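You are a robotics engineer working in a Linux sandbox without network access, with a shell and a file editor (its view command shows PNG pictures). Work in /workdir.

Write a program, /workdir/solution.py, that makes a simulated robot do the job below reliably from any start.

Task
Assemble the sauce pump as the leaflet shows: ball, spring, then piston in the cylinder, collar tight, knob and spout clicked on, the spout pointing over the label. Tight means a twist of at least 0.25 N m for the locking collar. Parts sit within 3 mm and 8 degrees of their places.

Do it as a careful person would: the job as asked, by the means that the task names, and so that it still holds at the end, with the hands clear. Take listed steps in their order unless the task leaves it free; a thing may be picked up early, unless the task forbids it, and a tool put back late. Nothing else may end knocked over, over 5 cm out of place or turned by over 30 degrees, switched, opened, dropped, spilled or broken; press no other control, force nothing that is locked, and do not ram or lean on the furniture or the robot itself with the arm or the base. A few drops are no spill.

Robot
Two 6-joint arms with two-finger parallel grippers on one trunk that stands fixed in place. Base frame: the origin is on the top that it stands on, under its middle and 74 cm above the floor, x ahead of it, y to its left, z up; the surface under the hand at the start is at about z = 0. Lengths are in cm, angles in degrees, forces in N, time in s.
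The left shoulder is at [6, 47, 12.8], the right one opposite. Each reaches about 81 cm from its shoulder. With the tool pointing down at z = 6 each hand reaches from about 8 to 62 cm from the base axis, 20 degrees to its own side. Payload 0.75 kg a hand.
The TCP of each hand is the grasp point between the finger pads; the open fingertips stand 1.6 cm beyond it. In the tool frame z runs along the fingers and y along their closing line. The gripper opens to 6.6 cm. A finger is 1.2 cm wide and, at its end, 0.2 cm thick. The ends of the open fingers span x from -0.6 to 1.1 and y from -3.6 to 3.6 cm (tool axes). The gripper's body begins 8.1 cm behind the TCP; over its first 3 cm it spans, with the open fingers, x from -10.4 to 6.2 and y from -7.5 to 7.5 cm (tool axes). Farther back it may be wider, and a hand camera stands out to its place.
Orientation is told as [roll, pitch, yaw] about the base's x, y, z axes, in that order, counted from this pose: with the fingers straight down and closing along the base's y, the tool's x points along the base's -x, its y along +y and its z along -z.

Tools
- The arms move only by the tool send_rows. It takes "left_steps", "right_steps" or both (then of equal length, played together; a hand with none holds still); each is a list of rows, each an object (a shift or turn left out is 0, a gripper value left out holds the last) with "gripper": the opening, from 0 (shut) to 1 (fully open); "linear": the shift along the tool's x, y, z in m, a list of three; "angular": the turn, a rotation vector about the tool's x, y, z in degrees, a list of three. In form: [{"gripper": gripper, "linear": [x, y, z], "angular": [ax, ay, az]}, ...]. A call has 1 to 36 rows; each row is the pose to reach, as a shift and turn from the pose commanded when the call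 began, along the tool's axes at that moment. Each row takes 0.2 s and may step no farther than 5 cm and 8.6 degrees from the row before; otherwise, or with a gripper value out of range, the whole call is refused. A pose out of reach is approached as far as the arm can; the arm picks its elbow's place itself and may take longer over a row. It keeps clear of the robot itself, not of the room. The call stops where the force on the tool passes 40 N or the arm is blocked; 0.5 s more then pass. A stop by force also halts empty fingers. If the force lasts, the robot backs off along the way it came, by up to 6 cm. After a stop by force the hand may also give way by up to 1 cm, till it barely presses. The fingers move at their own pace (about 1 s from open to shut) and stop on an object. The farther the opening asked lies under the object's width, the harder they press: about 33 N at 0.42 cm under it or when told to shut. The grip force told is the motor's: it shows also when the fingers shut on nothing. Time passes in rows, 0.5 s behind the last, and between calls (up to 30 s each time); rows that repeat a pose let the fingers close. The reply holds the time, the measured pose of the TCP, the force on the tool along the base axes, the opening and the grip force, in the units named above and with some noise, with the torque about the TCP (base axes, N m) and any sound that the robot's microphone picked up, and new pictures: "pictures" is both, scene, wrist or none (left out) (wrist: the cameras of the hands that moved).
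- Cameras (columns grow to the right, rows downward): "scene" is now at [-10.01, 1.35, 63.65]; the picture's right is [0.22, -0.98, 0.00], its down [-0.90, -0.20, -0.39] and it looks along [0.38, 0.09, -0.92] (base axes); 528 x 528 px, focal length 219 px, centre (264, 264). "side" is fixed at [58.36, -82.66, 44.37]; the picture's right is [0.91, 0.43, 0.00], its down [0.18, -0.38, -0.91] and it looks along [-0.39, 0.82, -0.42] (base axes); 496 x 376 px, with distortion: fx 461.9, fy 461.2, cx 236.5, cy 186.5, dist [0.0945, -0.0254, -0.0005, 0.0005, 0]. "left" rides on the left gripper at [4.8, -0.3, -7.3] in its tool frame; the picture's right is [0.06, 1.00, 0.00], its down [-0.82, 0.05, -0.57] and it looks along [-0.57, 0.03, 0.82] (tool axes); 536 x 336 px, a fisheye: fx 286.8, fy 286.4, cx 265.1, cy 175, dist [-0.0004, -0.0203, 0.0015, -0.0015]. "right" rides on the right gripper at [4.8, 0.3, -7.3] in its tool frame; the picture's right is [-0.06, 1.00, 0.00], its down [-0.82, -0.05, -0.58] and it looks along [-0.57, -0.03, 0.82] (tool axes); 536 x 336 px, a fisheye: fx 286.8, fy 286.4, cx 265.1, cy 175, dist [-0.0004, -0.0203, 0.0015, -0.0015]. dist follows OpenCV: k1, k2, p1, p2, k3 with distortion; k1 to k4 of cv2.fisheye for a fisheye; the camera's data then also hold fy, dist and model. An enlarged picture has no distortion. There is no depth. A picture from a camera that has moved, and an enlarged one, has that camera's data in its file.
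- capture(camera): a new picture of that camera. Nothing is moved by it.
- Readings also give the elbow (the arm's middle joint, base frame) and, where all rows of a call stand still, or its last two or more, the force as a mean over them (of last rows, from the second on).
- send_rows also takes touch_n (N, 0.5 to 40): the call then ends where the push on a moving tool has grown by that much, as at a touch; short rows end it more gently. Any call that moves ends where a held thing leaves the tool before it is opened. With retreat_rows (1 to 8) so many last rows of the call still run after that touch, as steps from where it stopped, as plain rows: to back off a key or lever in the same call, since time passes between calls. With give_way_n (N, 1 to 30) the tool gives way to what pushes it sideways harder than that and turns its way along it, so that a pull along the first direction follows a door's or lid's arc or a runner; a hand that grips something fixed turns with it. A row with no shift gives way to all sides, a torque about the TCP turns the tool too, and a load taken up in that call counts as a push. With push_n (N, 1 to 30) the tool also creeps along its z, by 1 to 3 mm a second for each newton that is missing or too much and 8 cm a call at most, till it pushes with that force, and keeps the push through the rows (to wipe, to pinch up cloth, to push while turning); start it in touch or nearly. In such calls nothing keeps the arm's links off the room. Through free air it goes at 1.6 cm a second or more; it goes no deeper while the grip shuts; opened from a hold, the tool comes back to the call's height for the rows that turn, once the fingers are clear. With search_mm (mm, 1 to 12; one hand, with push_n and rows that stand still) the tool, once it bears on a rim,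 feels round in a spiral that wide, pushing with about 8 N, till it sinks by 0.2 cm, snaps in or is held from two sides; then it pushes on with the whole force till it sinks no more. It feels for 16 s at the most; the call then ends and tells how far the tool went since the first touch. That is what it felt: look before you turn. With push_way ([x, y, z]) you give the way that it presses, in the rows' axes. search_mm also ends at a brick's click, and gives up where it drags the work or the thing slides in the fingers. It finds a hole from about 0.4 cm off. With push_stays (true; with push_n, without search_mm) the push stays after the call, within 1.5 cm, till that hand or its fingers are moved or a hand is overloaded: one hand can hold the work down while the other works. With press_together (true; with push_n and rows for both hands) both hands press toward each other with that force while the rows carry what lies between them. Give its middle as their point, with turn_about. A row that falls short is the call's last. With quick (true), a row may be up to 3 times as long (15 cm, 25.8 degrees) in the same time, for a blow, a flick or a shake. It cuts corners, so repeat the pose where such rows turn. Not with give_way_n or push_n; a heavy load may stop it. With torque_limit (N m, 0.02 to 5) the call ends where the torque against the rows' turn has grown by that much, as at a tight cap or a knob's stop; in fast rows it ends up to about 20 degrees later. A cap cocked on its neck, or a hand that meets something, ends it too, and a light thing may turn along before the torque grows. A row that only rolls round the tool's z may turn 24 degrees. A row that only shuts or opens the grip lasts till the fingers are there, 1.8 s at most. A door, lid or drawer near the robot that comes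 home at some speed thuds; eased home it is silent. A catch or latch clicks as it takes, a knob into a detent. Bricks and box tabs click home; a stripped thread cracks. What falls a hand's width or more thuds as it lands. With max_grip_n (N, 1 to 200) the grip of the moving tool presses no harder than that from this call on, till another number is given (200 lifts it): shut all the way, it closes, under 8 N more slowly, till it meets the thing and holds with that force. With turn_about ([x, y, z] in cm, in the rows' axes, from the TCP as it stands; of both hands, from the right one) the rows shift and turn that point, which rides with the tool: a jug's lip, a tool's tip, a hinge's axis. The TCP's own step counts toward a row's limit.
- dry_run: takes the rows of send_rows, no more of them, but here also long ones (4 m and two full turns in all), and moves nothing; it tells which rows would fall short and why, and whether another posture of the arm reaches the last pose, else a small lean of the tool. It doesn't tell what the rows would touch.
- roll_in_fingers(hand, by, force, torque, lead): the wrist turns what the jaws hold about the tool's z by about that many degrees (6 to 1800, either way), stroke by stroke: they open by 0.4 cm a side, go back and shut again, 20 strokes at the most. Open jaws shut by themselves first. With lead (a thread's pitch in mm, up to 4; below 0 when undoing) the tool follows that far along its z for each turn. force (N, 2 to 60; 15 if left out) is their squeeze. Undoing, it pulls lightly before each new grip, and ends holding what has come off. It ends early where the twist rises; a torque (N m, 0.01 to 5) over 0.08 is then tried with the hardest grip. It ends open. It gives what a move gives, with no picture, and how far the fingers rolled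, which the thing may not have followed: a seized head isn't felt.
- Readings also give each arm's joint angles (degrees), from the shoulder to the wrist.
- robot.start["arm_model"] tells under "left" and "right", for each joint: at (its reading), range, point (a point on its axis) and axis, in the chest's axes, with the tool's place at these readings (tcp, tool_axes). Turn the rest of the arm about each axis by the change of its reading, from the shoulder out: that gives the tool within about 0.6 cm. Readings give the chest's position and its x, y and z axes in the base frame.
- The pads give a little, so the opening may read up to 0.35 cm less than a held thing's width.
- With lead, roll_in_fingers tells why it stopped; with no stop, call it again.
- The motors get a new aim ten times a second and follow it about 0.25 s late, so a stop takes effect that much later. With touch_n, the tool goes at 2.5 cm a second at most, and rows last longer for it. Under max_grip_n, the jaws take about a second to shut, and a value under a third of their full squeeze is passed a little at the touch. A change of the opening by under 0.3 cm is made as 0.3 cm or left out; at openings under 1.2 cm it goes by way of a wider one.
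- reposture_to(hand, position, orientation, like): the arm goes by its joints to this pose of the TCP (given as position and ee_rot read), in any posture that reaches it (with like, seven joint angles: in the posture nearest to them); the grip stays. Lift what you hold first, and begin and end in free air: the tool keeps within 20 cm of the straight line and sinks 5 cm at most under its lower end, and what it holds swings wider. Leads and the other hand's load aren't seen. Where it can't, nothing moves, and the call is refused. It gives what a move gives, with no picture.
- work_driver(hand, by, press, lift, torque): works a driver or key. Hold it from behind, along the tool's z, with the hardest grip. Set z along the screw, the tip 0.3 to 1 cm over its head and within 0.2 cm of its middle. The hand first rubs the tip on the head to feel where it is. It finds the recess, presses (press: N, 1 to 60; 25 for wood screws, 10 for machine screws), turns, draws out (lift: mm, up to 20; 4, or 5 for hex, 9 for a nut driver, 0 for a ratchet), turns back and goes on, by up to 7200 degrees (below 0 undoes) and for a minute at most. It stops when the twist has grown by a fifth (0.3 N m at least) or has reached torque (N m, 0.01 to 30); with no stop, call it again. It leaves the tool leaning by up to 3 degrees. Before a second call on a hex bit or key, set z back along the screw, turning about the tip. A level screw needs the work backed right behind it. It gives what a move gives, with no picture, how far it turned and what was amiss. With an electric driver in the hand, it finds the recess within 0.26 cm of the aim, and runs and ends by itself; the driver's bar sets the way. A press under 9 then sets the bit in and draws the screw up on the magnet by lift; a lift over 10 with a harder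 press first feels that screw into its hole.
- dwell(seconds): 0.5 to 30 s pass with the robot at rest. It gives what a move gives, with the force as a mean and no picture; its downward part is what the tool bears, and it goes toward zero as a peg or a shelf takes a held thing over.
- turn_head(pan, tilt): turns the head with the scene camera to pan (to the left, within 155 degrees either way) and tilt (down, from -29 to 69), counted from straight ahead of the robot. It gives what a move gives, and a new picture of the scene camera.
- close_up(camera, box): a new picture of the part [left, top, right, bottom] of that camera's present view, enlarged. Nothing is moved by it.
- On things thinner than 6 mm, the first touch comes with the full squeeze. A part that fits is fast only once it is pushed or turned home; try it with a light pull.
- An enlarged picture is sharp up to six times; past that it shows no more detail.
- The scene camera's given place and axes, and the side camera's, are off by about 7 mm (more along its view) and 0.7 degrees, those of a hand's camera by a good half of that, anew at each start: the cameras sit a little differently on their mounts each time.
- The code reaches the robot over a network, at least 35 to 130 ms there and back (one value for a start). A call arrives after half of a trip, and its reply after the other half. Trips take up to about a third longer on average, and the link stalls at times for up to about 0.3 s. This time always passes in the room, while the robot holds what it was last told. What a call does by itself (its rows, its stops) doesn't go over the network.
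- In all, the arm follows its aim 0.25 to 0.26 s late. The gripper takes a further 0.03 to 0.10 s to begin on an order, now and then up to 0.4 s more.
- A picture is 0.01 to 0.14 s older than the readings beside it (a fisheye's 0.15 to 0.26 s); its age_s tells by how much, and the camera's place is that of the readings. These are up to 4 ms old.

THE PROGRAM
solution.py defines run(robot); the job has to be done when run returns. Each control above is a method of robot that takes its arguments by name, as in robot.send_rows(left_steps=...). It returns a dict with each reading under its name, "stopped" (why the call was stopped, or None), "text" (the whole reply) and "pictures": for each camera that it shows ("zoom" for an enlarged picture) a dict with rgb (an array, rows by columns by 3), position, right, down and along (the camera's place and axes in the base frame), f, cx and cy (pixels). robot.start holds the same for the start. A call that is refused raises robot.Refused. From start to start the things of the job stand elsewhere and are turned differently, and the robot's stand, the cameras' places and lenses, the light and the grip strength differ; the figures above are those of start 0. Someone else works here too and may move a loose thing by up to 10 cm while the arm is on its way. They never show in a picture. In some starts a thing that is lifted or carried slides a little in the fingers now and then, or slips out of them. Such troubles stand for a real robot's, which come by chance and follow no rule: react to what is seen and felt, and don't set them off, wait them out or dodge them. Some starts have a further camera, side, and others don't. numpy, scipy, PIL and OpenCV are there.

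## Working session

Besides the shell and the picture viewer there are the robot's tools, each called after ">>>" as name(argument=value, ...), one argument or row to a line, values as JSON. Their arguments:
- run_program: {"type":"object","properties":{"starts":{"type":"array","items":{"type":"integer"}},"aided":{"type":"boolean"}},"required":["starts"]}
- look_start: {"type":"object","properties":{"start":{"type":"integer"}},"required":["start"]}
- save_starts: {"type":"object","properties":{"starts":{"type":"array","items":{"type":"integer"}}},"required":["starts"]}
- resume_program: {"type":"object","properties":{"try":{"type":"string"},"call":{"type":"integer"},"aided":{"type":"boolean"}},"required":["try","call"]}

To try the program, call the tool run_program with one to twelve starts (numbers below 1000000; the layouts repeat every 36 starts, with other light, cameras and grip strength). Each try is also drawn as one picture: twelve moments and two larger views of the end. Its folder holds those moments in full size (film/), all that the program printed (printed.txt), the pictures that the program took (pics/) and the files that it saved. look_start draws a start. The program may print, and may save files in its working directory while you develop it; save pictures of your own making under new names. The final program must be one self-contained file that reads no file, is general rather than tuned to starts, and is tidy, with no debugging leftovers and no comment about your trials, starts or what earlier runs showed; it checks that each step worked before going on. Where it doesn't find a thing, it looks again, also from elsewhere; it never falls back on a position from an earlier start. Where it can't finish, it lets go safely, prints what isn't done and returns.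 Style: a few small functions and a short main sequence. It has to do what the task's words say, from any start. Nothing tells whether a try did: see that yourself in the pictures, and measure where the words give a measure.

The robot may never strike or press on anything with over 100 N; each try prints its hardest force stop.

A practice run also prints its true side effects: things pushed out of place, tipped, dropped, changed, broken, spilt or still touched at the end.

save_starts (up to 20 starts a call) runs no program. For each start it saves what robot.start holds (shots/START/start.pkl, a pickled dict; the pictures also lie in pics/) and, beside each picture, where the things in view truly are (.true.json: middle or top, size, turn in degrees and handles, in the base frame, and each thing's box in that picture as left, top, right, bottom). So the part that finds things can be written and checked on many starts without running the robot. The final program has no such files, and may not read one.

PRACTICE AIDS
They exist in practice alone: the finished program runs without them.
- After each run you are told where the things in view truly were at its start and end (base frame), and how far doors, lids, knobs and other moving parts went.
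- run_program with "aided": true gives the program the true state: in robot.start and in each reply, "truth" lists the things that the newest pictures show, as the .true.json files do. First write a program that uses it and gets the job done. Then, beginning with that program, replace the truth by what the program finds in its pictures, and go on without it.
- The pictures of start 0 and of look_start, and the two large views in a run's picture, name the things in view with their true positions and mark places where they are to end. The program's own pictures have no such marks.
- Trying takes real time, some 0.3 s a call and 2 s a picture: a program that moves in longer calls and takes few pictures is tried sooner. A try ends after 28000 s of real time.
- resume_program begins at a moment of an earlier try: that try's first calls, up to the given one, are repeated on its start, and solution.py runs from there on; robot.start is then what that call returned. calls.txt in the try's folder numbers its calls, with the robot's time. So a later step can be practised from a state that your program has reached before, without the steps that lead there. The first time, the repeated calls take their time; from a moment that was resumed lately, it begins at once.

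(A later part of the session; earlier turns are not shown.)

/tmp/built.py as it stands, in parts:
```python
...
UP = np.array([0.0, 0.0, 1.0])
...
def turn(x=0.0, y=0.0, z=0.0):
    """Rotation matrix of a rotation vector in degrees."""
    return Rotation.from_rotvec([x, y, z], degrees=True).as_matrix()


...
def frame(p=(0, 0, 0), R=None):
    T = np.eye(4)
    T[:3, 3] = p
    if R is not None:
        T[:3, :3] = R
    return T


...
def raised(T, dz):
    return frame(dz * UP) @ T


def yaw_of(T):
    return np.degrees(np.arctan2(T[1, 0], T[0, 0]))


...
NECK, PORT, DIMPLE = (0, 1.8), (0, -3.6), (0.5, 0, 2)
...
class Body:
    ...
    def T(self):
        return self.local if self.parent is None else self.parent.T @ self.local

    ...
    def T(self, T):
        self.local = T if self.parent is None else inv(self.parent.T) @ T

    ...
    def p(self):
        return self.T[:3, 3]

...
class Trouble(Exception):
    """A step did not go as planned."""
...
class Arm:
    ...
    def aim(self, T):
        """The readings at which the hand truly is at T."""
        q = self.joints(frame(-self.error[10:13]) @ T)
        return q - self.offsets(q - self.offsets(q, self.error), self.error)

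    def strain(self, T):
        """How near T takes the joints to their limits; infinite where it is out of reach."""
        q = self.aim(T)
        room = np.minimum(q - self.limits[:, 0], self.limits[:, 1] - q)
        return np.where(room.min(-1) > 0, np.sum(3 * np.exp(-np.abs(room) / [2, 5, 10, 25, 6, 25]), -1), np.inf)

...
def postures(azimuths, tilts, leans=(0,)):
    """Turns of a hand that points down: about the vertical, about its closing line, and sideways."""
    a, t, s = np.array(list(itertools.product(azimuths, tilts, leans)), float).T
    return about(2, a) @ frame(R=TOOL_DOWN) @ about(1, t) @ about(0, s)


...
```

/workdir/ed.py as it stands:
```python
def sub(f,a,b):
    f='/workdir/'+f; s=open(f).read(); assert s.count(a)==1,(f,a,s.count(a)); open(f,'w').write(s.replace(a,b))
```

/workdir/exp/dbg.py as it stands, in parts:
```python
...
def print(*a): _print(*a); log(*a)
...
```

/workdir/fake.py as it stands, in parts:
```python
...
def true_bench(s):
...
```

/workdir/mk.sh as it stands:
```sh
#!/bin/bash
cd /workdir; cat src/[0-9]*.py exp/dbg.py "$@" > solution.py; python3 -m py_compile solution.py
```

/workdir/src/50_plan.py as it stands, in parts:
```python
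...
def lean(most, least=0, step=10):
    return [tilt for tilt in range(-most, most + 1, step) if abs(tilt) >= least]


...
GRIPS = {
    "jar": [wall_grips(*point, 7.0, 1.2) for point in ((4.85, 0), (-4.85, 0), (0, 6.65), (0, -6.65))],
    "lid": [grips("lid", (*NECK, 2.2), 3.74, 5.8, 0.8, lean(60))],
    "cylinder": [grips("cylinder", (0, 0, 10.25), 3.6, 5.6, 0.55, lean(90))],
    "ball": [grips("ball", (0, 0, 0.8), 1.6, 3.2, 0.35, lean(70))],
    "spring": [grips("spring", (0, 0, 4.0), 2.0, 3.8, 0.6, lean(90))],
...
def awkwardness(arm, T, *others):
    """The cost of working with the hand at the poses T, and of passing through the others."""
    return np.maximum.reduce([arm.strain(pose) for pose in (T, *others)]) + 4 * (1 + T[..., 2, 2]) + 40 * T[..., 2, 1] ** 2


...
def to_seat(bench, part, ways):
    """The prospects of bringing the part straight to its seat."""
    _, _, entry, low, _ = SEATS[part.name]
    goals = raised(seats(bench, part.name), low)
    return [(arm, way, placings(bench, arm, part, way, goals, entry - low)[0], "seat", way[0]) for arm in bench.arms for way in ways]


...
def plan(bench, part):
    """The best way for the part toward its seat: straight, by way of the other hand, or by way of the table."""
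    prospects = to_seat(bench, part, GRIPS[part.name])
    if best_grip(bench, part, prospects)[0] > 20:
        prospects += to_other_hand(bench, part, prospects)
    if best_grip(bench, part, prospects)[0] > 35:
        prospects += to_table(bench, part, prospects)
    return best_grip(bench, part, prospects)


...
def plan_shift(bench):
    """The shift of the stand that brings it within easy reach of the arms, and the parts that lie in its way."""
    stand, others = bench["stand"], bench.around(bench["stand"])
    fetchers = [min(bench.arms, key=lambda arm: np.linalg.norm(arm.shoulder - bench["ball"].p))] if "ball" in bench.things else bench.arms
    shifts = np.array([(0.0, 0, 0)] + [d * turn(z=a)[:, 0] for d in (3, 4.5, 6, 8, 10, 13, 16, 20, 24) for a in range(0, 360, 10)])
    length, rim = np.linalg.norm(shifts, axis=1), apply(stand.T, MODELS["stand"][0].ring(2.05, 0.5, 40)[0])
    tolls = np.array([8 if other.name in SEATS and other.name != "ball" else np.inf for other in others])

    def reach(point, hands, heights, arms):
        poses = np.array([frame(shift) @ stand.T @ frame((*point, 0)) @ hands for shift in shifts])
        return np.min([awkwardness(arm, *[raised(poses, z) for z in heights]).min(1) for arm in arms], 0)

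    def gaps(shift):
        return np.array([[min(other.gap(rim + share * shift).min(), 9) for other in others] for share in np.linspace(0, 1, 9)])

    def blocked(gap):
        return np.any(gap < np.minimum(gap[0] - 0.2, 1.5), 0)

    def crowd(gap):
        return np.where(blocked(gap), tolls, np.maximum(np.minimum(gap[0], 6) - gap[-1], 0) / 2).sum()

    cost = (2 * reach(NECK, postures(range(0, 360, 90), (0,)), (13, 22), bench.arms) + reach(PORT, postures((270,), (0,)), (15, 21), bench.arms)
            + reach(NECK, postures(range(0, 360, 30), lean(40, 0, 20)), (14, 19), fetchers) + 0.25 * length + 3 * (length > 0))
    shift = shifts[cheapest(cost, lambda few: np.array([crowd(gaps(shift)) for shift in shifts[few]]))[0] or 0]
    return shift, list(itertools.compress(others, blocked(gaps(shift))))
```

```bash
cd /workdir && python - <<'E'
from ed import sub
sub('src/50_plan.py','''        return np.min([awkwardness(arm, *[raised(poses, z) for z in heights]).min(1) for arm in arms], 0)''',
'''        errors = [frame((x, y, z)) for x, y in ((-2, 0), (1, 1.5), (1, -1.5)) for z in heights]
        return np.min([awkwardness(arm, *[error @ poses for error in errors]).min(1) for arm in arms], 0)''')
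sub('src/50_plan.py','''    prospects = to_seat(bench, part, GRIPS[part.name])
    if best_grip''','''    prospects = to_seat(bench, part, GRIPS[part.name])
    if not any(np.isfinite(cost).any() for _, _, cost, *_ in prospects):
        raise Trouble(f"the place of the {part.name} is out of reach")
    if best_grip''')
E
cat dev.py | head -20; ./mk.sh; cat > shifts.py <<'E'
from fake import *
def one(s):
    b=true_bench(s); t0=time.process_time(); sh,bl=plan_shift(b); t1=time.process_time()-t0; p0=b['stand'].p.copy(); b['stand'].T=frame(sh)@b['stand'].T
    E=b['stand'].T@frame((*PORT,15))@postures((270,),(0,))[0]
    return f"{s:2d} st{p0[:2].round()} y{yaw_of(b['stand'].T):.0f} shift{sh[:2].round()} {[x.name for x in bl]} spout {[(a.name[0],a.aim(E).round()[:3].tolist(),round(float(a.strain(E)),1)) for a in b.arms if np.isfinite(a.strain(E))]} {t1:.1f}s"
if __name__=='__main__':
    from multiprocessing import Pool
    for o in Pool(2).imap(one,range(36)): print(o,flush=True)
E
OMP_NUM_THREADS=1 python shifts.py
```

```text
import glob,pickle,json,sys,os
def load(extra=''):
    src=''.join(open(f).read() for f in sorted(glob.glob('/workdir/src/[0-9]*.py')))
    open('/tmp/built.py','w').write(src)
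    g={}; exec(compile(src,'/tmp/built.py','exec'),g); return g
globals().update({k:v for k,v in load().items() if not k.startswith('__')})
from PIL import Image
NAMES={'sauce pump stand':'stand','sauce jar':'jar','pump lid':'lid','pump cylinder':'cylinder','valve ball':'ball','pump spring':'spring','pump piston':'piston','locking collar':'collar','plunger knob':'knob','pump spout':'spout','leaflet':'leaflet'}
def camT(pic):
    R=np.column_stack([pic['right'],pic['down'],pic['along']]); u,s,vt=np.linalg.svd(R)
    return frame(pic['position'],u@vt)
def fitted(view,bodies,others=(),size=320,step=None,margin=0.08):
    U=[view.trace(b,[*bodies,*others],step)[1] for b in bodies]; A=np.vstack(U)
    if not len(A): return cv2.resize(view.rgb,(size,size))
    c=(A.min(0)+A.max(0))/2; k=size/(np.ptp(A,axis=0).max()*(1+2*margin)+6)
    M=np.array([[k,0,size/2-k*c[0]],[0,k,size/2-k*c[1]]]); im=cv2.warpAffine(view.rgb,M,(size,size),flags=cv2.INTER_CUBIC)
    for j,uv in enumerate(U):
        for u in uv*k+M[:,2]: cv2.circle(im,tuple(np.rint(u*16).astype(int).tolist()),6,[(255,0,255),(255,255,0),(0,255,255),(255,128,0)][j%4],-1,cv2.LINE_AA,4)
    return im
def overlay(view,bodies,others=(),scale=1,crop=False,step=None):
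 0 st[ 37. -12.] y-108 shift[0. 0.] [] spout [('r', [52.0, 31.0, 67.0], 0.3)] 0.3s
 1 st[29. -4.] y-5 shift[0. 0.] [] spout [('r', [60.0, 30.0, 68.0], 1.6)] 0.6s
 2 st[19. -5.] y-101 shift[ 6. -1.] [] spout [('l', [-74.0, 53.0, 30.0], 3.4), ('r', [70.0, 29.0, 69.0], 0.5)] 0.3s
 3 st[27. -7.] y-79 shift[0. 0.] [] spout [('r', [66.0, 26.0, 74.0], 0.5)] 0.3s
 4 st[ 12. -26.] y19 shift[ 4. -2.] [] spout [('r', [55.0, -20.0, 123.0], 0.6)] 0.5s
 5 st[22.  5.] y-167 shift[3. 1.] [] spout [('l', [-65.0, 24.0, 77.0], 2.7)] 0.3s
 6 st[23. 10.] y-24 shift[0. 0.] [] spout [('l', [-69.0, 27.0, 72.0], 0.2)] 0.3s
 7 st[20. -3.] y60 shift[ 4. -2.] [] spout [('r', [62.0, 32.0, 65.0], 0.2)] 0.3s
 8 st[ 19. -10.] y-7 shift[-0. -8.] [] spout [('r', [65.0, -1.0, 107.0], 2.1)] 0.7s
 9 st[22. -1.] y162 shift[0. 0.] [] spout [('l', [-69.0, 36.0, 59.0], 1.2), ('r', [71.0, 46.0, 41.0], 0.8)] 0.3s
10 st[ 17. -20.] y-132 shift[-0. -6.] [] spout [('r', [70.0, -8.0, 114.0], 0.3)] 0.8s
11 st[30. -7.] y-88 shift[0. 0.] [] spout [('r', [64.0, 30.0, 68.0], 0.4)] 0.3s
12 st[19. -4.] y126 shift[3. 0.] [] spout [('l', [-69.0, 49.0, 38.0], 1.0), ('r', [67.0, 38.0, 56.0], 0.2)] 0.5s
13 st[15.  1.] y179 shift[7. 4.] [] spout [('l', [-68.0, 23.0, 78.0], 1.8)] 0.5s
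14 st[18. -8.] y2 shift[6. 2.] [] spout [('r', [65.0, 23.0, 78.0], 1.5)] 0.6s
15 st[18. -1.] y-172 shift[4. 1.] [] spout [('l', [-70.0, 34.0, 63.0], 3.0), ('r', [72.0, 47.0, 40.0], 1.3)] 0.8s
16 st[ 37. -11.] y-28 shift[0. 0.] [] spout [('r', [49.0, 28.0, 72.0], 2.6)] 0.3s
17 st[35. -9.] y-102 shift[0. 0.] [] spout [('r', [57.0, 33.0, 63.0], 0.3)] 0.3s
18 st[15.  1.] y172 shift[ 5. 15.] ['lid'] spout [('l', [-62.0, 5.0, 101.0], 1.1)] 0.5s
19 st[48.  2.] y91 shift[-14.   8.] ['knob'] spout [('l', [-49.0, 37.0, 57.0], 0.1)] 0.3s
20 st[25. -6.] y142 shift[0. 0.] [] spout [('l', [-67.0, 53.0, 30.0], 1.7), ('r', [65.0, 38.0, 56.0], 0.1)] 0.3s
21 st[21. 31.] y-40 shift[  7. -19.] ['jar'] spout [('l', [-63.0, 25.0, 76.0], 0.1)] 0.3s
22 st[24. 12.] y15 shift[0. 0.] [] spout [('l', [-64.0, 25.0, 75.0], 0.1)] 0.3s
23 st[29.  9.] y88 shift[0. 0.] [] spout [('l', [-55.0, 32.0, 65.0], 0.1)] 0.3s
24 st[20. -3.] y131 shift[4. 7.] [] spout [('l', [-64.0, 31.0, 66.0], 0.3)] 0.8s
25 st[22.  8.] y-125 shift[0. 0.] [] spout [('l', [-70.0, 19.0, 84.0], 1.3)] 0.3s
26 st[27. 12.] y-92 shift[0. 0.] [] spout [('l', [-63.0, 18.0, 85.0], 0.4)] 0.3s
27 st[19. 26.] y-94 shift[ 3. -9.] ['knob'] spout [('l', [-67.0, 8.0, 98.0], 0.4)] 0.3s
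28 st[35. 10.] y118 shift[0. 0.] [] spout [('l', [-47.0, 35.0, 61.0], 0.1)] 0.3s
29 st[24. -0.] y92 shift[-0. -3.] [] spout [('l', [-66.0, 54.0, 28.0], 1.7), ('r', [64.0, 39.0, 54.0], 0.2)] 0.7s
30 st[24. -2.] y-137 shift[0. 0.] [] spout [('l', [-71.0, 39.0, 55.0], 2.2), ('r', [71.0, 42.0, 50.0], 0.7)] 0.3s
31 st[17. -7.] y108 shift[8. 0.] [] spout [('r', [62.0, 34.0, 62.0], 0.1)] 0.3s
32 st[22. -7.] y17 shift[0. 0.] [] spout [('r', [64.0, 22.0, 81.0], 0.8)] 0.3s
33 st[ 36. -12.] y66 shift[0. 0.] [] spout [('r', [45.0, 35.0, 61.0], 0.1)] 0.3s
34 st[23.  2.] y-86 shift[1. 6.] [] spout [('l', [-70.0, 24.0, 78.0], 0.5)] 0.3s
35 st[42.  9.] y87 shift[-5.  3.] [] spout [('l', [-46.0, 40.0, 52.0], 0.2)] 0.3s
```

```bash
cd /workdir && python - <<'E'
from ed import sub
sub('src/50_plan.py','''    def reach(point, hands, heights, arms):''','''    def reach(point, hands, heights, arms, spare=0.0):''')
sub('src/50_plan.py','''        errors = [frame((x, y, z)) for x, y in ((-2, 0), (1, 1.5), (1, -1.5)) for z in heights]
''','''        errors = [frame(spare * turn(z=a)[:, 0] + z * UP) for a in (60, 180, 300) for z in heights]
''')
sub('src/50_plan.py','''    cost = (2 * reach(NECK, postures(range(0, 360, 90), (0,)), (13, 22), bench.arms) + reach(PORT, postures((270,), (0,)), (15, 21), bench.arms)
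            + reach(NECK, postures(range(0, 360, 30), lean(40, 0, 20)), (14, 19), fetchers) + 0.25 * length + 3 * (length > 0))''',
'''    cost = (2 * reach(NECK, postures(range(0, 360, 90), (0,)), (13, 22), bench.arms) + 0.25 * length + 3 * (length > 0)
            + reach(NECK, postures(range(0, 360, 30), lean(40, 0, 20)), (14, 19), fetchers)
            + reach(PORT, postures((270,), (0,)), (15, 21), bench.arms, spare=1.5))''')
E
OMP_NUM_THREADS=1 python shifts.py | grep -v "shift\[0. 0.\]"; OMP_NUM_THREADS=1 python shifts.py | grep  "shift\[0. 0.\]" | grep -E "7[0-9]\.0, [0-9]+\.0, "
```

```text
 2 st[19. -5.] y-101 shift[6. 0.] [] spout [('l', [-73.0, 50.0, 36.0], 2.5), ('r', [71.0, 31.0, 66.0], 0.5)] 0.3s
 4 st[ 12. -26.] y19 shift[ 3. -1.] [] spout [('r', [59.0, -19.0, 122.0], 0.7)] 0.5s
 5 st[22.  5.] y-167 shift[3. 1.] [] spout [('l', [-65.0, 25.0, 76.0], 2.7)] 0.3s
10 st[ 17. -20.] y-132 shift[-0. -6.] [] spout [('r', [70.0, -8.0, 114.0], 0.3)] 0.5s
13 st[15.  1.] y179 shift[7. 4.] [] spout [('l', [-68.0, 23.0, 78.0], 1.8)] 0.5s
15 st[18. -1.] y-172 shift[4. 1.] [] spout [('l', [-70.0, 34.0, 63.0], 3.0), ('r', [72.0, 47.0, 40.0], 1.3)] 0.7s
18 st[15.  1.] y172 shift[ 4. 12.] ['lid'] spout [('l', [-66.0, 8.0, 97.0], 1.3)] 0.7s
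19 st[48.  2.] y91 shift[-12.  10.] ['knob'] spout [('l', [-45.0, 36.0, 59.0], 0.1)] 0.3s
21 st[21. 31.] y-40 shift[  3. -16.] ['jar'] spout [('l', [-66.0, 17.0, 87.0], 0.1)] 0.3s
27 st[19. 26.] y-94 shift[ 3. -8.] [] spout [('l', [-67.0, 4.0, 102.0], 0.4)] 0.3s
29 st[24. -0.] y92 shift[-0. -3.] [] spout [('l', [-66.0, 54.0, 28.0], 1.7), ('r', [64.0, 39.0, 54.0], 0.2)] 0.7s
31 st[17. -7.] y108 shift[6. 0.] [] spout [('r', [64.0, 32.0, 65.0], 0.1)] 0.3s
34 st[23.  2.] y-86 shift[1. 3.] [] spout [('l', [-71.0, 29.0, 69.0], 0.7), ('r', [74.0, 51.0, 33.0], 3.5)] 0.3s
35 st[42.  9.] y87 shift[-5.  4.] [] spout [('l', [-45.0, 40.0, 53.0], 0.2)] 0.3s
 7 st[20. -3.] y60 shift[0. 0.] [] spout [('l', [-71.0, 55.0, 26.0], 2.4), ('r', [68.0, 31.0, 66.0], 0.3)] 0.3s
 8 st[ 19. -10.] y-7 shift[0. 0.] [] spout [('r', [70.0, 13.0, 92.0], 2.9)] 0.3s
 9 st[22. -1.] y162 shift[0. 0.] [] spout [('l', [-69.0, 36.0, 59.0], 1.2), ('r', [71.0, 46.0, 41.0], 0.8)] 0.3s
12 st[19. -4.] y126 shift[0. 0.] [] spout [('l', [-72.0, 46.0, 43.0], 1.2), ('r', [70.0, 35.0, 60.0], 0.4)] 0.3s
14 st[18. -8.] y2 shift[0. 0.] [] spout [('r', [71.0, 16.0, 88.0], 2.3)] 0.5s
24 st[20. -3.] y131 shift[0. 0.] [] spout [('l', [-71.0, 42.0, 49.0], 1.0), ('r', [71.0, 38.0, 55.0], 0.5)] 0.3s
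25 st[22.  8.] y-125 shift[0. 0.] [] spout [('l', [-70.0, 19.0, 84.0], 1.3)] 0.3s
30 st[24. -2.] y-137 shift[0. 0.] [] spout [('l', [-71.0, 39.0, 55.0], 2.2), ('r', [71.0, 42.0, 50.0], 0.7)] 0.3s
```

```bash
cd /workdir && ./mk.sh && grep -n -B14 -A6 "Trouble: the spout has missed" runs/055_start125/log.txt | grep -v "^\S*\s*File\|raise" | cut -c1-230 | head -40
```

```text
681-    #668 r sink.lower rows1 miss[ 0.05  0.07  0.14  0.24 -0.4   0.26] p[29.62 -8.33 17.11] F[0.9, 2.5, 8.4] w0.99
682-    #669 r sink.lower rows1 miss[ 0.05 -0.02 -0.15 -0.2  -0.2  -0.08] p[29.62 -8.42 16.61] F[1.6, 2.5, 4.4] w0.99
683-    #670 r sink.lower rows1 miss[-0.    0.04 -0.01  0.15  0.17 -0.25] p[29.61 -8.38 16.25] F[1.1, 2.2, 7.1] w0.99
684-    #671 r sink.lower rows1 miss[ 0.02  0.02  0.15  0.07 -0.12  0.14] p[29.63 -8.35 16.2 ] F[0.5, 6.3, 12.0] w0.99
685- look63 #673 insert r ok hand[-0.02 -0.08 -0.05 -0.19 -0.07  0.01] spout:0.59/138[-1.75 -0.82 -0.34]t1/3 lid:0.57/48[-1.12 -0.94  0.13]t0/0 stand:0.58/34[-0.88 -1.09 -0.04]t0/0
686-Traceback (most recent call last):
688-    try: step(b,*a)
689-         ~~~~^^^^^^
691-    insert(bench, arm)
692-    ~~~~~~^^^^^^^^^^^^
695:<run_path>.Trouble: the spout has missed its port
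696-
697:Trouble: the spout has missed its port.
698-    #674 l grip {'max_grip_n': 200} moved[-0.31 -0.01  0.06  0.07  0.21  0.31] z25.56 F[1.3, -0.1, 0.2] Mz-0.05 w3.26
699-    #675 l let_go.move rows4 miss[ 0.2   0.04  0.05  0.04 -0.1  -0.07] p[26.13 57.2  30.61] F[-6.6, -2.2, -7.2] w3.26
700-    #676 l lift.move rows2 miss[ 0.13  0.08 -0.01  0.18 -0.23 -0.07] p[26.27 57.27 33.61] F[-6.1, -2.8, -8.2] w3.26
701-    #677 r grip {'max_grip_n': 200} moved[ 0.11  0.    0.04  0.14 -0.24 -0.03] z16.19 F[0.0, 3.3, 9.4] Mz-0.05 w0.99
702-    #678 r lift.move rows3 miss[-0.09 -0.22  0.02 -0.02  0.35 -0.22] p[29.63 -8.65 20.21] F[-1.1, 0.3, -1.9] w0.99
703-    #679 l park.travel rows8 miss[-0.03 -0.07 -0.05  0.14  0.42 -0.12] p[26.45 57.22 25.48] F[7.9, 4.5, 5.4] w3.26
```

>>> run_program(
  starts=[154,142,137,143,135,159,126,127,128,129,130,131],
  aided=true,
)

```text
start 154: the program ran to its end; ended at 1176 s after 698 calls; force stops 0; side effects: none; picture: runs/056_start154/film.png
truly, at the start (base frame, cm): sauce pump stand middle [17.2, -20.2, 4.3], turned -132.0 degrees; sauce jar middle [12.3, 15.8, 4.3], turned -21.0 degrees; pump lid middle [28.5, 36.2, 1.6], turned -81.0 degrees; pump cylinder middle [37.6, -34.8, 5.4], turned 41.0 degrees; valve ball middle [28.5, -18.0, 2.8], turned -90.0 degrees; pump spring middle [21.9, -7.4, 2.4], turned -56.0 degrees; pump piston middle [34.7, -12.5, 3.9], turned -106.0 degrees; locking collar middle [28.3, 24.7, 1.4], turned -63.0 degrees; plunger knob middle [52.6, 31.3, 1.4], turned 77.0 degrees; pump spout middle [35.5, -7.2, 0.9], turned -100.0 degrees; leaflet middle [58.3, -18.5, 13.3], turned -94.0 degrees
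truly, at the end (base frame, cm): sauce pump stand middle [17.3, -27.6, 4.3], turned -133.0 degrees; sauce jar middle [17.3, -27.5, 5.7], turned 47.0 degrees; pump lid middle [17.3, -27.4, 10.9], turned -134.0 degrees; pump cylinder middle [18.7, -28.6, 8.2], turned 73.0 degrees; valve ball middle [18.7, -28.6, 4.0], turned -89.0 degrees; pump spring middle [18.7, -28.6, 7.6], turned -19.0 degrees; pump piston middle [18.6, -28.7, 13.9], turned -90.0 degrees; locking collar middle [18.6, -28.7, 12.8], turned -44.0 degrees; plunger knob middle [18.6, -28.7, 18.1], turned 16.0 degrees; pump spout middle [12.6, -22.9, 13.5], turned -134.0 degrees; tined rotor middle [31.0, 95.5, 6.1], turned -90.0 degrees
Trouble: the knob is not where it was.
The pump is assembled.

start 142: the program ran to its end; ended at 981 s after 615 calls; force stops 0; side effects: none; picture: runs/056_start142/film.png
truly, at the start (base frame, cm): sauce pump stand middle [23.0, 2.2, 4.3], turned -86.0 degrees; sauce jar middle [42.8, 6.0, 4.3], turned 78.0 degrees; pump lid middle [29.4, 33.9, 1.6], turned 103.0 degrees; pump cylinder middle [12.8, -30.8, 5.4], turned 60.0 degrees; valve ball middle [28.5, -23.0, 2.8], turned -90.0 degrees; pump spring middle [24.2, -27.9, 2.4], turned -55.0 degrees; pump piston middle [36.6, -31.4, 3.9], turned -126.0 degrees; locking collar middle [36.5, 19.1, 1.4], turned 28.0 degrees; plunger knob middle [42.7, 33.3, 1.4], turned -105.0 degrees; pump spout middle [38.3, -22.1, 0.9], turned 93.0 degrees; leaflet middle [61.1, -24.0, 13.3], turned -89.0 degrees
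truly, at the end (base frame, cm): sauce pump stand middle [23.3, 4.3, 4.3], turned -87.0 degrees; sauce jar middle [23.2, 4.3, 5.7], turned 92.0 degrees; pump lid middle [23.2, 4.3, 10.9], turned -88.0 degrees; pump cylinder middle [24.9, 4.4, 8.2], turned -15.0 degrees; valve ball middle [24.9, 4.4, 4.0], turned -66.0 degrees; pump spring middle [25.0, 4.5, 7.6], turned 20.0 degrees; pump piston middle [24.9, 4.4, 13.9], turned -47.0 degrees; locking collar middle [25.0, 4.4, 12.8], turned -25.0 degrees; plunger knob middle [24.9, 4.4, 18.1], turned 168.0 degrees; pump spout middle [16.6, 4.1, 13.5], turned -88.0 degrees; tined rotor middle [31.0, 90.5, 6.1], turned -90.0 degrees
Trouble: the collar is not where it was.
The pump is assembled.

start 137: the program ran to its end; ended at 1104 s after 681 calls; force stops 0; side effects: none; picture: runs/056_start137/film.png
truly, at the start (base frame, cm): sauce pump stand middle [24.2, -0.1, 4.3], turned 92.0 degrees; sauce jar middle [25.3, 12.4, 4.3], turned -93.0 degrees; pump lid middle [15.6, 27.0, 1.6], turned -90.0 degrees; pump cylinder middle [5.6, -19.0, 5.4], turned -137.0 degrees; valve ball middle [23.5, -23.0, 2.8], turned -90.0 degrees; pump spring middle [32.7, -16.8, 2.4], turned 180.0 degrees; pump piston middle [11.2, 1.7, 3.9], turned -38.0 degrees; locking collar middle [36.0, 30.5, 1.4], turned 99.0 degrees; plunger knob middle [1.8, 30.6, 1.4], turned 148.0 degrees; pump spout middle [1.0, -13.0, 0.9], turned 73.0 degrees; leaflet middle [49.2, -27.5, 13.3], turned -85.0 degrees
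truly, at the end (base frame, cm): sauce pump stand middle [23.9, -2.5, 4.3], turned 93.0 degrees; sauce jar middle [23.8, -2.6, 5.7], turned -89.0 degrees; pump lid middle [23.7, -2.7, 10.9], turned 91.0 degrees; pump cylinder middle [21.9, -2.6, 8.2], turned 160.0 degrees; valve ball middle [21.9, -2.6, 4.0], turned -92.0 degrees; pump spring middle [22.0, -2.6, 7.6], turned 137.0 degrees; pump piston middle [21.9, -2.7, 13.9], turned -100.0 degrees; locking collar middle [21.9, -2.7, 12.8], turned -63.0 degrees; plunger knob middle [21.8, -2.8, 18.1], turned -134.0 degrees; pump spout middle [30.2, -2.6, 13.5], turned 92.0 degrees; leaflet middle [45.3, -31.0, 13.3], turned -74.0 degrees
Trouble: the collar is not where it was.
The pump is assembled.

start 143: the program ran to its end; ended at 1065 s after 627 calls; force stops 0; side effects: none; picture: runs/056_start143/film.png
truly, at the start (base frame, cm): sauce pump stand middle [42.2, 8.6, 4.3], turned 87.0 degrees; sauce jar middle [20.6, 10.3, 4.3], turned 72.0 degrees; pump lid middle [23.2, 39.1, 1.6], turned -109.0 degrees; pump cylinder middle [34.9, -38.4, 5.4], turned 164.0 degrees; valve ball middle [28.5, -28.0, 2.8], turned -90.0 degrees; pump spring middle [12.4, -16.0, 2.4], turned 159.0 degrees; pump piston middle [9.5, -22.7, 3.9], turned 94.0 degrees; locking collar middle [54.4, 30.1, 1.4], turned -85.0 degrees; plunger knob middle [27.0, 25.6, 1.4], turned -64.0 degrees; pump spout middle [32.2, -45.6, 0.9], turned 136.0 degrees; leaflet middle [53.6, -36.7, 13.3], turned -87.0 degrees
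truly, at the end (base frame, cm): sauce pump stand middle [38.0, 12.3, 4.3], turned 86.0 degrees; sauce jar middle [38.1, 12.3, 5.7], turned 84.0 degrees; pump lid middle [38.1, 12.3, 10.9], turned 82.0 degrees; pump cylinder middle [36.4, 12.6, 8.2], turned 159.0 degrees; pump spring middle [36.4, 12.5, 7.6], turned 40.0 degrees; pump piston middle [36.3, 12.6, 13.9], turned -3.0 degrees; locking collar middle [36.3, 12.6, 12.8], turned -150.0 degrees; plunger knob middle [36.3, 12.6, 18.1], turned -7.0 degrees; pump spout middle [44.6, 11.7, 13.5], turned 87.0 degrees; tined rotor middle [31.0, 85.5, 6.1], turned -90.0 degrees; leaflet middle [53.6, -36.7, 13.3], turned -87.0 degrees
The pump is assembled.

start 135: the program ran to its end; ended at 1169 s after 711 calls; force stops 0; side effects: none; picture: runs/056_start135/film.png
truly, at the start (base frame, cm): sauce pump stand middle [19.0, 25.8, 4.3], turned -94.0 degrees; sauce jar middle [36.4, 20.0, 4.3], turned 10.0 degrees; pump lid middle [47.3, 48.6, 1.6], turned -118.0 degrees; pump cylinder middle [25.4, 1.0, 5.4], turned -111.0 degrees; valve ball middle [28.5, -18.0, 2.8], turned -90.0 degrees; pump spring middle [39.3, -2.3, 2.4], turned 50.0 degrees; pump piston middle [29.1, -44.6, 3.9], turned -114.0 degrees; locking collar middle [28.6, 43.9, 1.4], turned -82.0 degrees; plunger knob middle [15.7, 9.3, 1.4], turned -44.0 degrees; pump spout middle [18.3, -14.9, 0.9], turned 35.0 degrees; leaflet middle [56.8, -17.4, 13.3], turned -83.0 degrees
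truly, at the end (base frame, cm): sauce pump stand middle [22.0, 16.8, 4.3], turned -99.0 degrees; sauce jar middle [22.0, 16.9, 5.7], turned -100.0 degrees; pump lid middle [21.9, 17.0, 10.9], turned -100.0 degrees; pump cylinder middle [23.8, 16.7, 8.2], turned -92.0 degrees; valve ball middle [23.8, 16.7, 4.0], turned -5.0 degrees; pump spring middle [23.8, 16.7, 7.6], turned 46.0 degrees; pump piston middle [23.7, 16.7, 13.9], turned -103.0 degrees; locking collar middle [23.7, 16.7, 12.8], turned -134.0 degrees; plunger knob middle [23.6, 16.7, 18.1], turned -53.0 degrees; pump spout middle [15.5, 18.1, 13.5], turned -100.0 degrees
Trouble: the jar is not where it was.
The pump is assembled.

start 159: the program ran to its end; ended at 1230 s after 750 calls; force stops 1, the hardest at 45 N; side effects: none; picture: runs/056_start159/film.png
truly, at the start (base frame, cm): sauce pump stand middle [18.0, -1.3, 4.3], turned -172.0 degrees; sauce jar middle [30.9, 16.1, 4.3], turned 178.0 degrees; pump lid middle [6.0, 17.4, 1.6], turned 116.0 degrees; pump cylinder middle [17.0, -39.9, 5.4], turned 14.0 degrees; valve ball middle [23.5, -23.0, 2.8], turned -90.0 degrees; pump spring middle [34.5, -5.7, 2.4], turned 95.0 degrees; pump piston middle [10.7, -16.3, 3.9], turned -125.0 degrees; locking collar middle [9.1, 34.0, 1.4], turned -13.0 degrees; plunger knob middle [46.2, 29.9, 1.4], turned -101.0 degrees; pump spout middle [16.2, -31.1, 0.9], turned 116.0 degrees; leaflet middle [52.9, -20.8, 13.3], turned -84.0 degrees
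truly, at the end (base frame, cm): sauce pump stand middle [22.8, -0.5, 4.3], turned -172.0 degrees; sauce jar middle [22.8, -0.6, 5.7], turned -174.0 degrees; pump lid middle [22.8, -0.5, 10.9], turned -175.0 degrees; pump cylinder middle [22.9, -2.3, 8.2], turned -69.0 degrees; valve ball middle [22.9, -2.3, 4.0], turned -124.0 degrees; pump spring middle [22.9, -2.4, 7.6], turned 53.0 degrees; pump piston middle [22.9, -2.3, 13.9], turned 179.0 degrees; locking collar middle [22.9, -2.3, 12.8], turned 78.0 degrees; plunger knob middle [22.9, -2.2, 18.1], turned -123.0 degrees; pump spout middle [22.1, 6.0, 13.5], turned -174.0 degrees; tined rotor middle [26.0, 90.5, 6.1], turned -90.0 degrees
Trouble: the collar is not tight.
Trouble: the right arm was stopped: stopped in row 1 (right hand): the force on the tool passed its limit at 45 N (the readings are from after the stop); the commanded pose is now the measured one.
The pump is assembled.

start 126: the program ran to its end; ended at 1097 s after 663 calls; force stops 0; side effects: none; picture: runs/056_start126/film.png
truly, at the start (base frame, cm): sauce pump stand middle [14.6, 0.7, 4.3], turned 172.0 degrees; sauce jar middle [46.0, 12.6, 4.3], turned -60.0 degrees; pump lid middle [26.4, 23.1, 1.6], turned 115.0 degrees; pump cylinder middle [25.6, -0.6, 5.4], turned -147.0 degrees; valve ball middle [28.5, -18.0, 2.8], turned -90.0 degrees; pump spring middle [16.2, -12.9, 2.4], turned -174.0 degrees; pump piston middle [35.4, -36.5, 3.9], turned 175.0 degrees; locking collar middle [41.5, 55.1, 1.4], turned -79.0 degrees; plunger knob middle [38.2, 38.9, 1.4], turned -101.0 degrees; pump spout middle [35.0, -10.0, 0.9], turned -148.0 degrees; leaflet middle [52.0, -23.3, 13.3], turned -88.0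 degrees
truly, at the end (base frame, cm): sauce pump stand middle [19.6, 15.6, 4.3], turned 172.0 degrees; sauce jar middle [19.6, 15.5, 5.7], turned 170.0 degrees; pump lid middle [19.6, 15.4, 10.9], turned 168.0 degrees; pump cylinder middle [19.3, 13.7, 8.2], turned -162.0 degrees; valve ball middle [19.3, 13.7, 4.0], turned -45.0 degrees; pump spring middle [19.3, 13.7, 7.6], turned -140.0 degrees; pump piston middle [19.3, 13.7, 13.9], turned -167.0 degrees; locking collar middle [19.3, 13.7, 12.8], turned -162.0 degrees; plunger knob middle [19.3, 13.7, 18.1], turned -155.0 degrees; pump spout middle [20.8, 21.8, 13.5], turned 171.0 degrees; tined rotor middle [31.0, 95.5, 6.1], turned -90.0 degrees
The pump is assembled.

start 127: the program ran to its end; ended at 1172 s after 696 calls; force stops 0; side effects: none; picture: runs/056_start127/film.png
truly, at the start (base frame, cm): sauce pump stand middle [48.3, 2.5, 4.3], turned 91.0 degrees; sauce jar middle [17.2, 0.0, 4.3], turned 119.0 degrees; pump lid middle [16.2, 32.6, 1.6], turned -25.0 degrees; pump cylinder middle [19.4, -44.8, 5.4], turned 3.0 degrees; valve ball middle [28.5, -28.0, 2.8], turned -90.0 degrees; pump spring middle [34.5, -19.3, 2.4], turned 11.0 degrees; pump piston middle [16.0, -37.9, 3.9], turned -172.0 degrees; locking collar middle [51.6, 39.1, 1.4], turned -93.0 degrees; plunger knob middle [34.6, 9.4, 1.4], turned 92.0 degrees; pump spout middle [36.2, -28.1, 0.9], turned -159.0 degrees; leaflet middle [55.4, -28.7, 13.3], turned -96.0 degrees
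truly, at the end (base frame, cm): sauce pump stand middle [36.3, 12.6, 4.3], turned 90.0 degrees; sauce jar middle [36.3, 12.6, 5.7], turned -92.0 degrees; pump lid middle [36.3, 12.6, 10.9], turned 86.0 degrees; pump cylinder middle [34.5, 12.7, 8.2], turned -97.0 degrees; valve ball middle [34.5, 12.7, 4.0], turned 2.0 degrees; pump spring middle [34.4, 12.7, 7.6], turned 82.0 degrees; pump piston middle [34.5, 12.7, 13.9], turned 43.0 degrees; locking collar middle [34.5, 12.7, 12.8], turned -138.0 degrees; plunger knob middle [34.5, 12.7, 18.1], turned 134.0 degrees; pump spout middle [42.8, 12.2, 13.5], turned 88.0 degrees; tined rotor middle [31.0, 85.5, 6.1], turned -90.0 degrees; leaflet middle [55.4, -28.7, 13.3], turned -96.0 degrees
Trouble: no hand gets at the cylinder.
Trouble: no hand gets at the cylinder.
The pump is assembled.

start 128: the program ran to its end; ended at 1047 s after 645 calls; force stops 0; side effects: none; picture: runs/056_start128/film.png
truly, at the start (base frame, cm): sauce pump stand middle [24.7, -5.8, 4.3], turned 142.0 degrees; sauce jar middle [47.0, 10.1, 4.3], turned -132.0 degrees; pump lid middle [20.5, 21.3, 1.6], turned 16.0 degrees; pump cylinder middle [38.1, -27.0, 5.4], turned 119.0 degrees; valve ball middle [28.5, -28.0, 2.8], turned -90.0 degrees; pump spring middle [41.2, -15.9, 2.4], turned 141.0 degrees; pump piston middle [35.9, -19.5, 3.9], turned 154.0 degrees; locking collar middle [40.9, 39.1, 1.4], turned -90.0 degrees; plunger knob middle [43.2, 30.7, 1.4], turned 177.0 degrees; pump spout middle [18.4, -38.4, 0.9], turned 91.0 degrees; leaflet middle [56.1, -37.3, 13.3], turned -89.0 degrees
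truly, at the end (base frame, cm): sauce pump stand middle [24.7, -5.8, 4.3], turned 142.0 degrees; sauce jar middle [24.7, -5.9, 5.7], turned 140.0 degrees; pump lid middle [24.6, -6.0, 10.9], turned 139.0 degrees; pump cylinder middle [23.4, -7.3, 8.2], turned 136.0 degrees; valve ball middle [23.4, -7.3, 4.0], turned -78.0 degrees; pump piston middle [23.5, -7.3, 13.9], turned -142.0 degrees; locking collar middle [23.4, -7.3, 12.8], turned -112.0 degrees; plunger knob middle [23.5, -7.3, 18.1], turned 49.0 degrees; pump spout middle [28.8, -1.0, 13.5], turned 142.0 degrees; tined rotor middle [31.0, 85.5, 6.1], turned -90.0 degrees; leaflet middle [56.1, -37.3, 13.3], turned -89.0 degrees
Trouble: the lid or the jar is not to be seen.
Trouble: the lid or the jar is not to be seen.
The pump is assembled.

start 129: the program ran to its end; ended at 996 s after 634 calls; force stops 0; side effects: none; picture: runs/056_start129/film.png
truly, at the start (base frame, cm): sauce pump stand middle [20.8, 30.9, 4.3], turned -40.0 degrees; sauce jar middle [20.9, 7.6, 4.3], turned -84.0 degrees; pump lid middle [48.0, 31.8, 1.6], turned 18.0 degrees; pump cylinder middle [15.2, -35.0, 5.4], turned -140.0 degrees; valve ball middle [28.5, -18.0, 2.8], turned -90.0 degrees; pump spring middle [17.5, -13.7, 2.4], turned 107.0 degrees; pump piston middle [32.5, -35.1, 3.9], turned -147.0 degrees; locking collar middle [32.1, 47.7, 1.4], turned -108.0 degrees; plunger knob middle [35.3, 37.4, 1.4], turned 93.0 degrees; pump spout middle [32.8, -8.1, 0.9], turned 46.0 degrees; leaflet middle [59.4, -19.7, 13.3], turned -94.0 degrees
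truly, at the end (base frame, cm): sauce pump stand middle [24.6, 12.2, 4.3], turned -40.0 degrees; sauce jar middle [24.7, 12.3, 5.7], turned -42.0 degrees; pump lid middle [24.7, 12.3, 10.9], turned -43.0 degrees; pump cylinder middle [25.9, 13.7, 8.2], turned 117.0 degrees; valve ball middle [25.9, 13.7, 4.0], turned -128.0 degrees; pump spring middle [25.8, 13.7, 7.6], turned 138.0 degrees; pump piston middle [26.0, 13.6, 13.9], turned -157.0 degrees; locking collar middle [25.9, 13.7, 12.8], turned -113.0 degrees; plunger knob middle [26.0, 13.6, 18.1], turned 52.0 degrees; pump spout middle [20.3, 7.6, 13.5], turned -42.0 degrees
The pump is assembled.

start 130: the program ran to its end; ended at 1363 s after 787 calls; force stops 3, the hardest at 49 N; side effects: none; picture: runs/056_start130/film.png
truly, at the start (base frame, cm): sauce pump stand middle [23.6, 12.2, 4.3], turned 15.0 degrees; sauce jar middle [40.7, 18.8, 4.3], turned -179.0 degrees; pump lid middle [19.4, 31.2, 1.6], turned -50.0 degrees; pump cylinder middle [24.0, -9.9, 5.4], turned -13.0 degrees; valve ball middle [28.5, -18.0, 2.8], turned -90.0 degrees; pump spring middle [36.9, -21.4, 2.4], turned -117.0 degrees; pump piston middle [9.9, -33.1, 3.9], turned 50.0 degrees; locking collar middle [34.0, 38.2, 1.4], turned 122.0 degrees; plunger knob middle [42.6, 53.5, 1.4], turned 106.0 degrees; pump spout middle [23.5, -39.9, 0.9], turned 131.0 degrees; leaflet middle [54.4, -23.8, 13.3], turned -95.0 degrees
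truly, at the end (base frame, cm): sauce pump stand middle [23.6, 12.2, 4.3], turned 15.0 degrees; sauce jar middle [23.5, 12.3, 5.7], turned -167.0 degrees; pump lid middle [23.4, 12.4, 10.9], turned 12.0 degrees; pump cylinder middle [23.1, 14.2, 8.2], turned -35.0 degrees; valve ball middle [23.1, 14.2, 4.0], turned -14.0 degrees; pump spring middle [23.0, 14.2, 7.6], turned -122.0 degrees; pump piston middle [23.0, 14.2, 13.9], turned -87.0 degrees; locking collar middle [23.1, 14.1, 12.8], turned 3.0 degrees; plunger knob middle [23.0, 14.2, 18.1], turned 30.0 degrees; pump spout middle [24.8, 6.0, 13.5], turned 13.0 degrees
Trouble: the left arm was stopped: stopped in row 4 (left hand): the held thing left the tool; the commanded pose is now the measured one.
Trouble: the fingers missed the spout.
Trouble: the fingers missed the spout.
Trouble: the fingers missed the spout.
The pump is assembled.

start 131: the program ran to its end; ended at 1019 s after 587 calls; force stops 0; side effects: none; picture: runs/056_start131/film.png
truly, at the start (base frame, cm): sauce pump stand middle [28.6, 9.3, 4.3], turned 88.0 degrees; sauce jar middle [2.5, 16.6, 4.3], turned 19.0 degrees; pump lid middle [33.3, 39.3, 1.6], turned -145.0 degrees; pump cylinder middle [34.0, -8.3, 5.4], turned -150.0 degrees; valve ball middle [23.5, -13.0, 2.8], turned -90.0 degrees; pump spring middle [12.0, -23.2, 2.4], turned 97.0 degrees; pump piston middle [29.2, -41.4, 3.9], turned -158.0 degrees; locking collar middle [25.0, 54.4, 1.4], turned -8.0 degrees; plunger knob middle [44.1, 55.4, 1.4], turned 145.0 degrees; pump spout middle [12.8, -6.1, 0.9], turned 116.0 degrees; leaflet middle [50.9, -17.6, 13.3], turned -97.0 degrees
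truly, at the end (base frame, cm): sauce pump stand middle [28.9, 9.4, 4.3], turned 87.0 degrees; sauce jar middle [29.0, 9.3, 5.7], turned 85.0 degrees; pump lid middle [29.1, 9.3, 10.9], turned 84.0 degrees; pump cylinder middle [27.3, 9.5, 8.2], turned 174.0 degrees; valve ball middle [27.3, 9.5, 4.0], turned -66.0 degrees; pump spring middle [27.3, 9.5, 7.6], turned -8.0 degrees; pump piston middle [27.3, 9.5, 13.9], turned -39.0 degrees; locking collar middle [27.3, 9.5, 12.8], turned -87.0 degrees; plunger knob middle [27.3, 9.5, 18.1], turned 66.0 degrees; pump spout middle [35.5, 8.8, 13.5], turned 87.0 degrees
The pump is assembled.
```

```bash
cd /workdir && grep -n "survey\|^==\|pick \|Trouble:" runs/056_start137/log.txt | cut -c1-200
```

```text
9:  survey # 17 leaflet:0.40[  2.1 -10.1  -0.1] rack:0.86 jar:0.62[ 0.1 -0.3 -0. ] lid:0.79[ 0.1 -0.6 -0. ] stand:0.39[ 0.3 -0.3 -0. ] knob:0.80[ 0.1 -0.9 -0.1] collar:0.69[-0.1 -0.4 -0. ] cylinder:0.
44:== get_ready True call 53 pics 19 clock 133.1 cpu 45
71:== bring_near True call 77 pics 22 clock 171.6 cpu 46
72:  pick jar left seat cost 2.8 w0.3 lean 0 [-57.  18. 101.  -1.  60. -51.]
127:== put_in_jar True call 132 pics 29 clock 243.2 cpu 50 jar[24.0, -2.4, 5.7]y-87.0t0
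128:  pick lid left seat cost 3.9 w3.74 lean 10 [ -67.    6.  127.    9.   52. -131.]
168:== put_in_lid True call 172 pics 36 clock 295.3 cpu 55 lid[23.9, -2.2, 10.9]y93.0t0
169:  pick cylinder right seat cost 3.5 w3.6 lean 30 [  66.   -3.  123.   38.   63. -104.]
233:== put_in_cylinder True call 236 pics 43 clock 375.3 cpu 63 cylinder[22.1, -2.3, 8.2]y168.0t0
234:  pick ball right seat cost 5.0 w1.6 lean 1 [ 51.  13. 115.   3.  54.   3.]
267:== put_in_ball True call 268 pics 50 clock 416.2 cpu 70 ball[22.1, -2.4, 4.0]y-84.0t7
268:  pick spring right seat cost 2.9 w2.0 lean 0 [46. 29. 90.  3. 63. -2.]
312:== put_in_spring True call 312 pics 57 clock 474.0 cpu 82 spring[22.2, -2.8, 7.6]y143.0t0
313:  pick piston right seat cost 4.2 w0.98 lean 20 [ 74.  37.  74.  24.  68. -87.]
356:== put_in_piston True call 355 pics 64 clock 532.7 cpu 99 piston[22.3, -2.6, 13.9]y-97.0t1
357:  pick collar left seat cost 2.2 w5.0 lean 20 [-40.  18. 116.  28.  42. -87.]
376:<run_path>.Trouble: the collar is not where it was
378:Trouble: the collar is not where it was.
389:  survey # 382 leaflet:0.42[ 2.  -9.9 -0.1] rack:0.86 stand:0.39[ 0.5 -0.2 -0. ] knob:0.78[ 0.1 -0.9 -0.1] spout:0.39[ 0.6 -0.5 -0. ] collar:0.69[ 0.  -0.3 -0. ]
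390:  pick collar left seat cost 2.2 w5.0 lean 20 [-48.  22. 109.  26.  46. -93.]
441:== put_in_collar True call 433 pics 80 clock 646.9 cpu 116 collar[22.3, -2.7, 13.6]y-35.0t0
527:== tighten True call 516 pics 83 clock 789.5 cpu 119
528:  pick knob left seat cost 5.5 w4.0 lean 40 [-72.  15. 130. -28.  68. -21.]
576:== put_in_knob True call 563 pics 90 clock 866.8 cpu 129 knob[21.8, -2.7, 18.1]y-134.0t2
577:  pick spout right table cost 39.1 w1.06 lean 41 [  72.   30.  108.   52.   62. -123.]
614:  pick spout left hand cost 12.5 w1.88 lean 13 [-47.  49.  62.  -0.  55.   1.]
692:== put_in_spout True call 677 pics 105 clock 1089.8 cpu 180 spout[30.2, -2.6, 13.5]y92.0t0
696:== rest True call 680 pics 105 clock 1103.4 cpu 180
```

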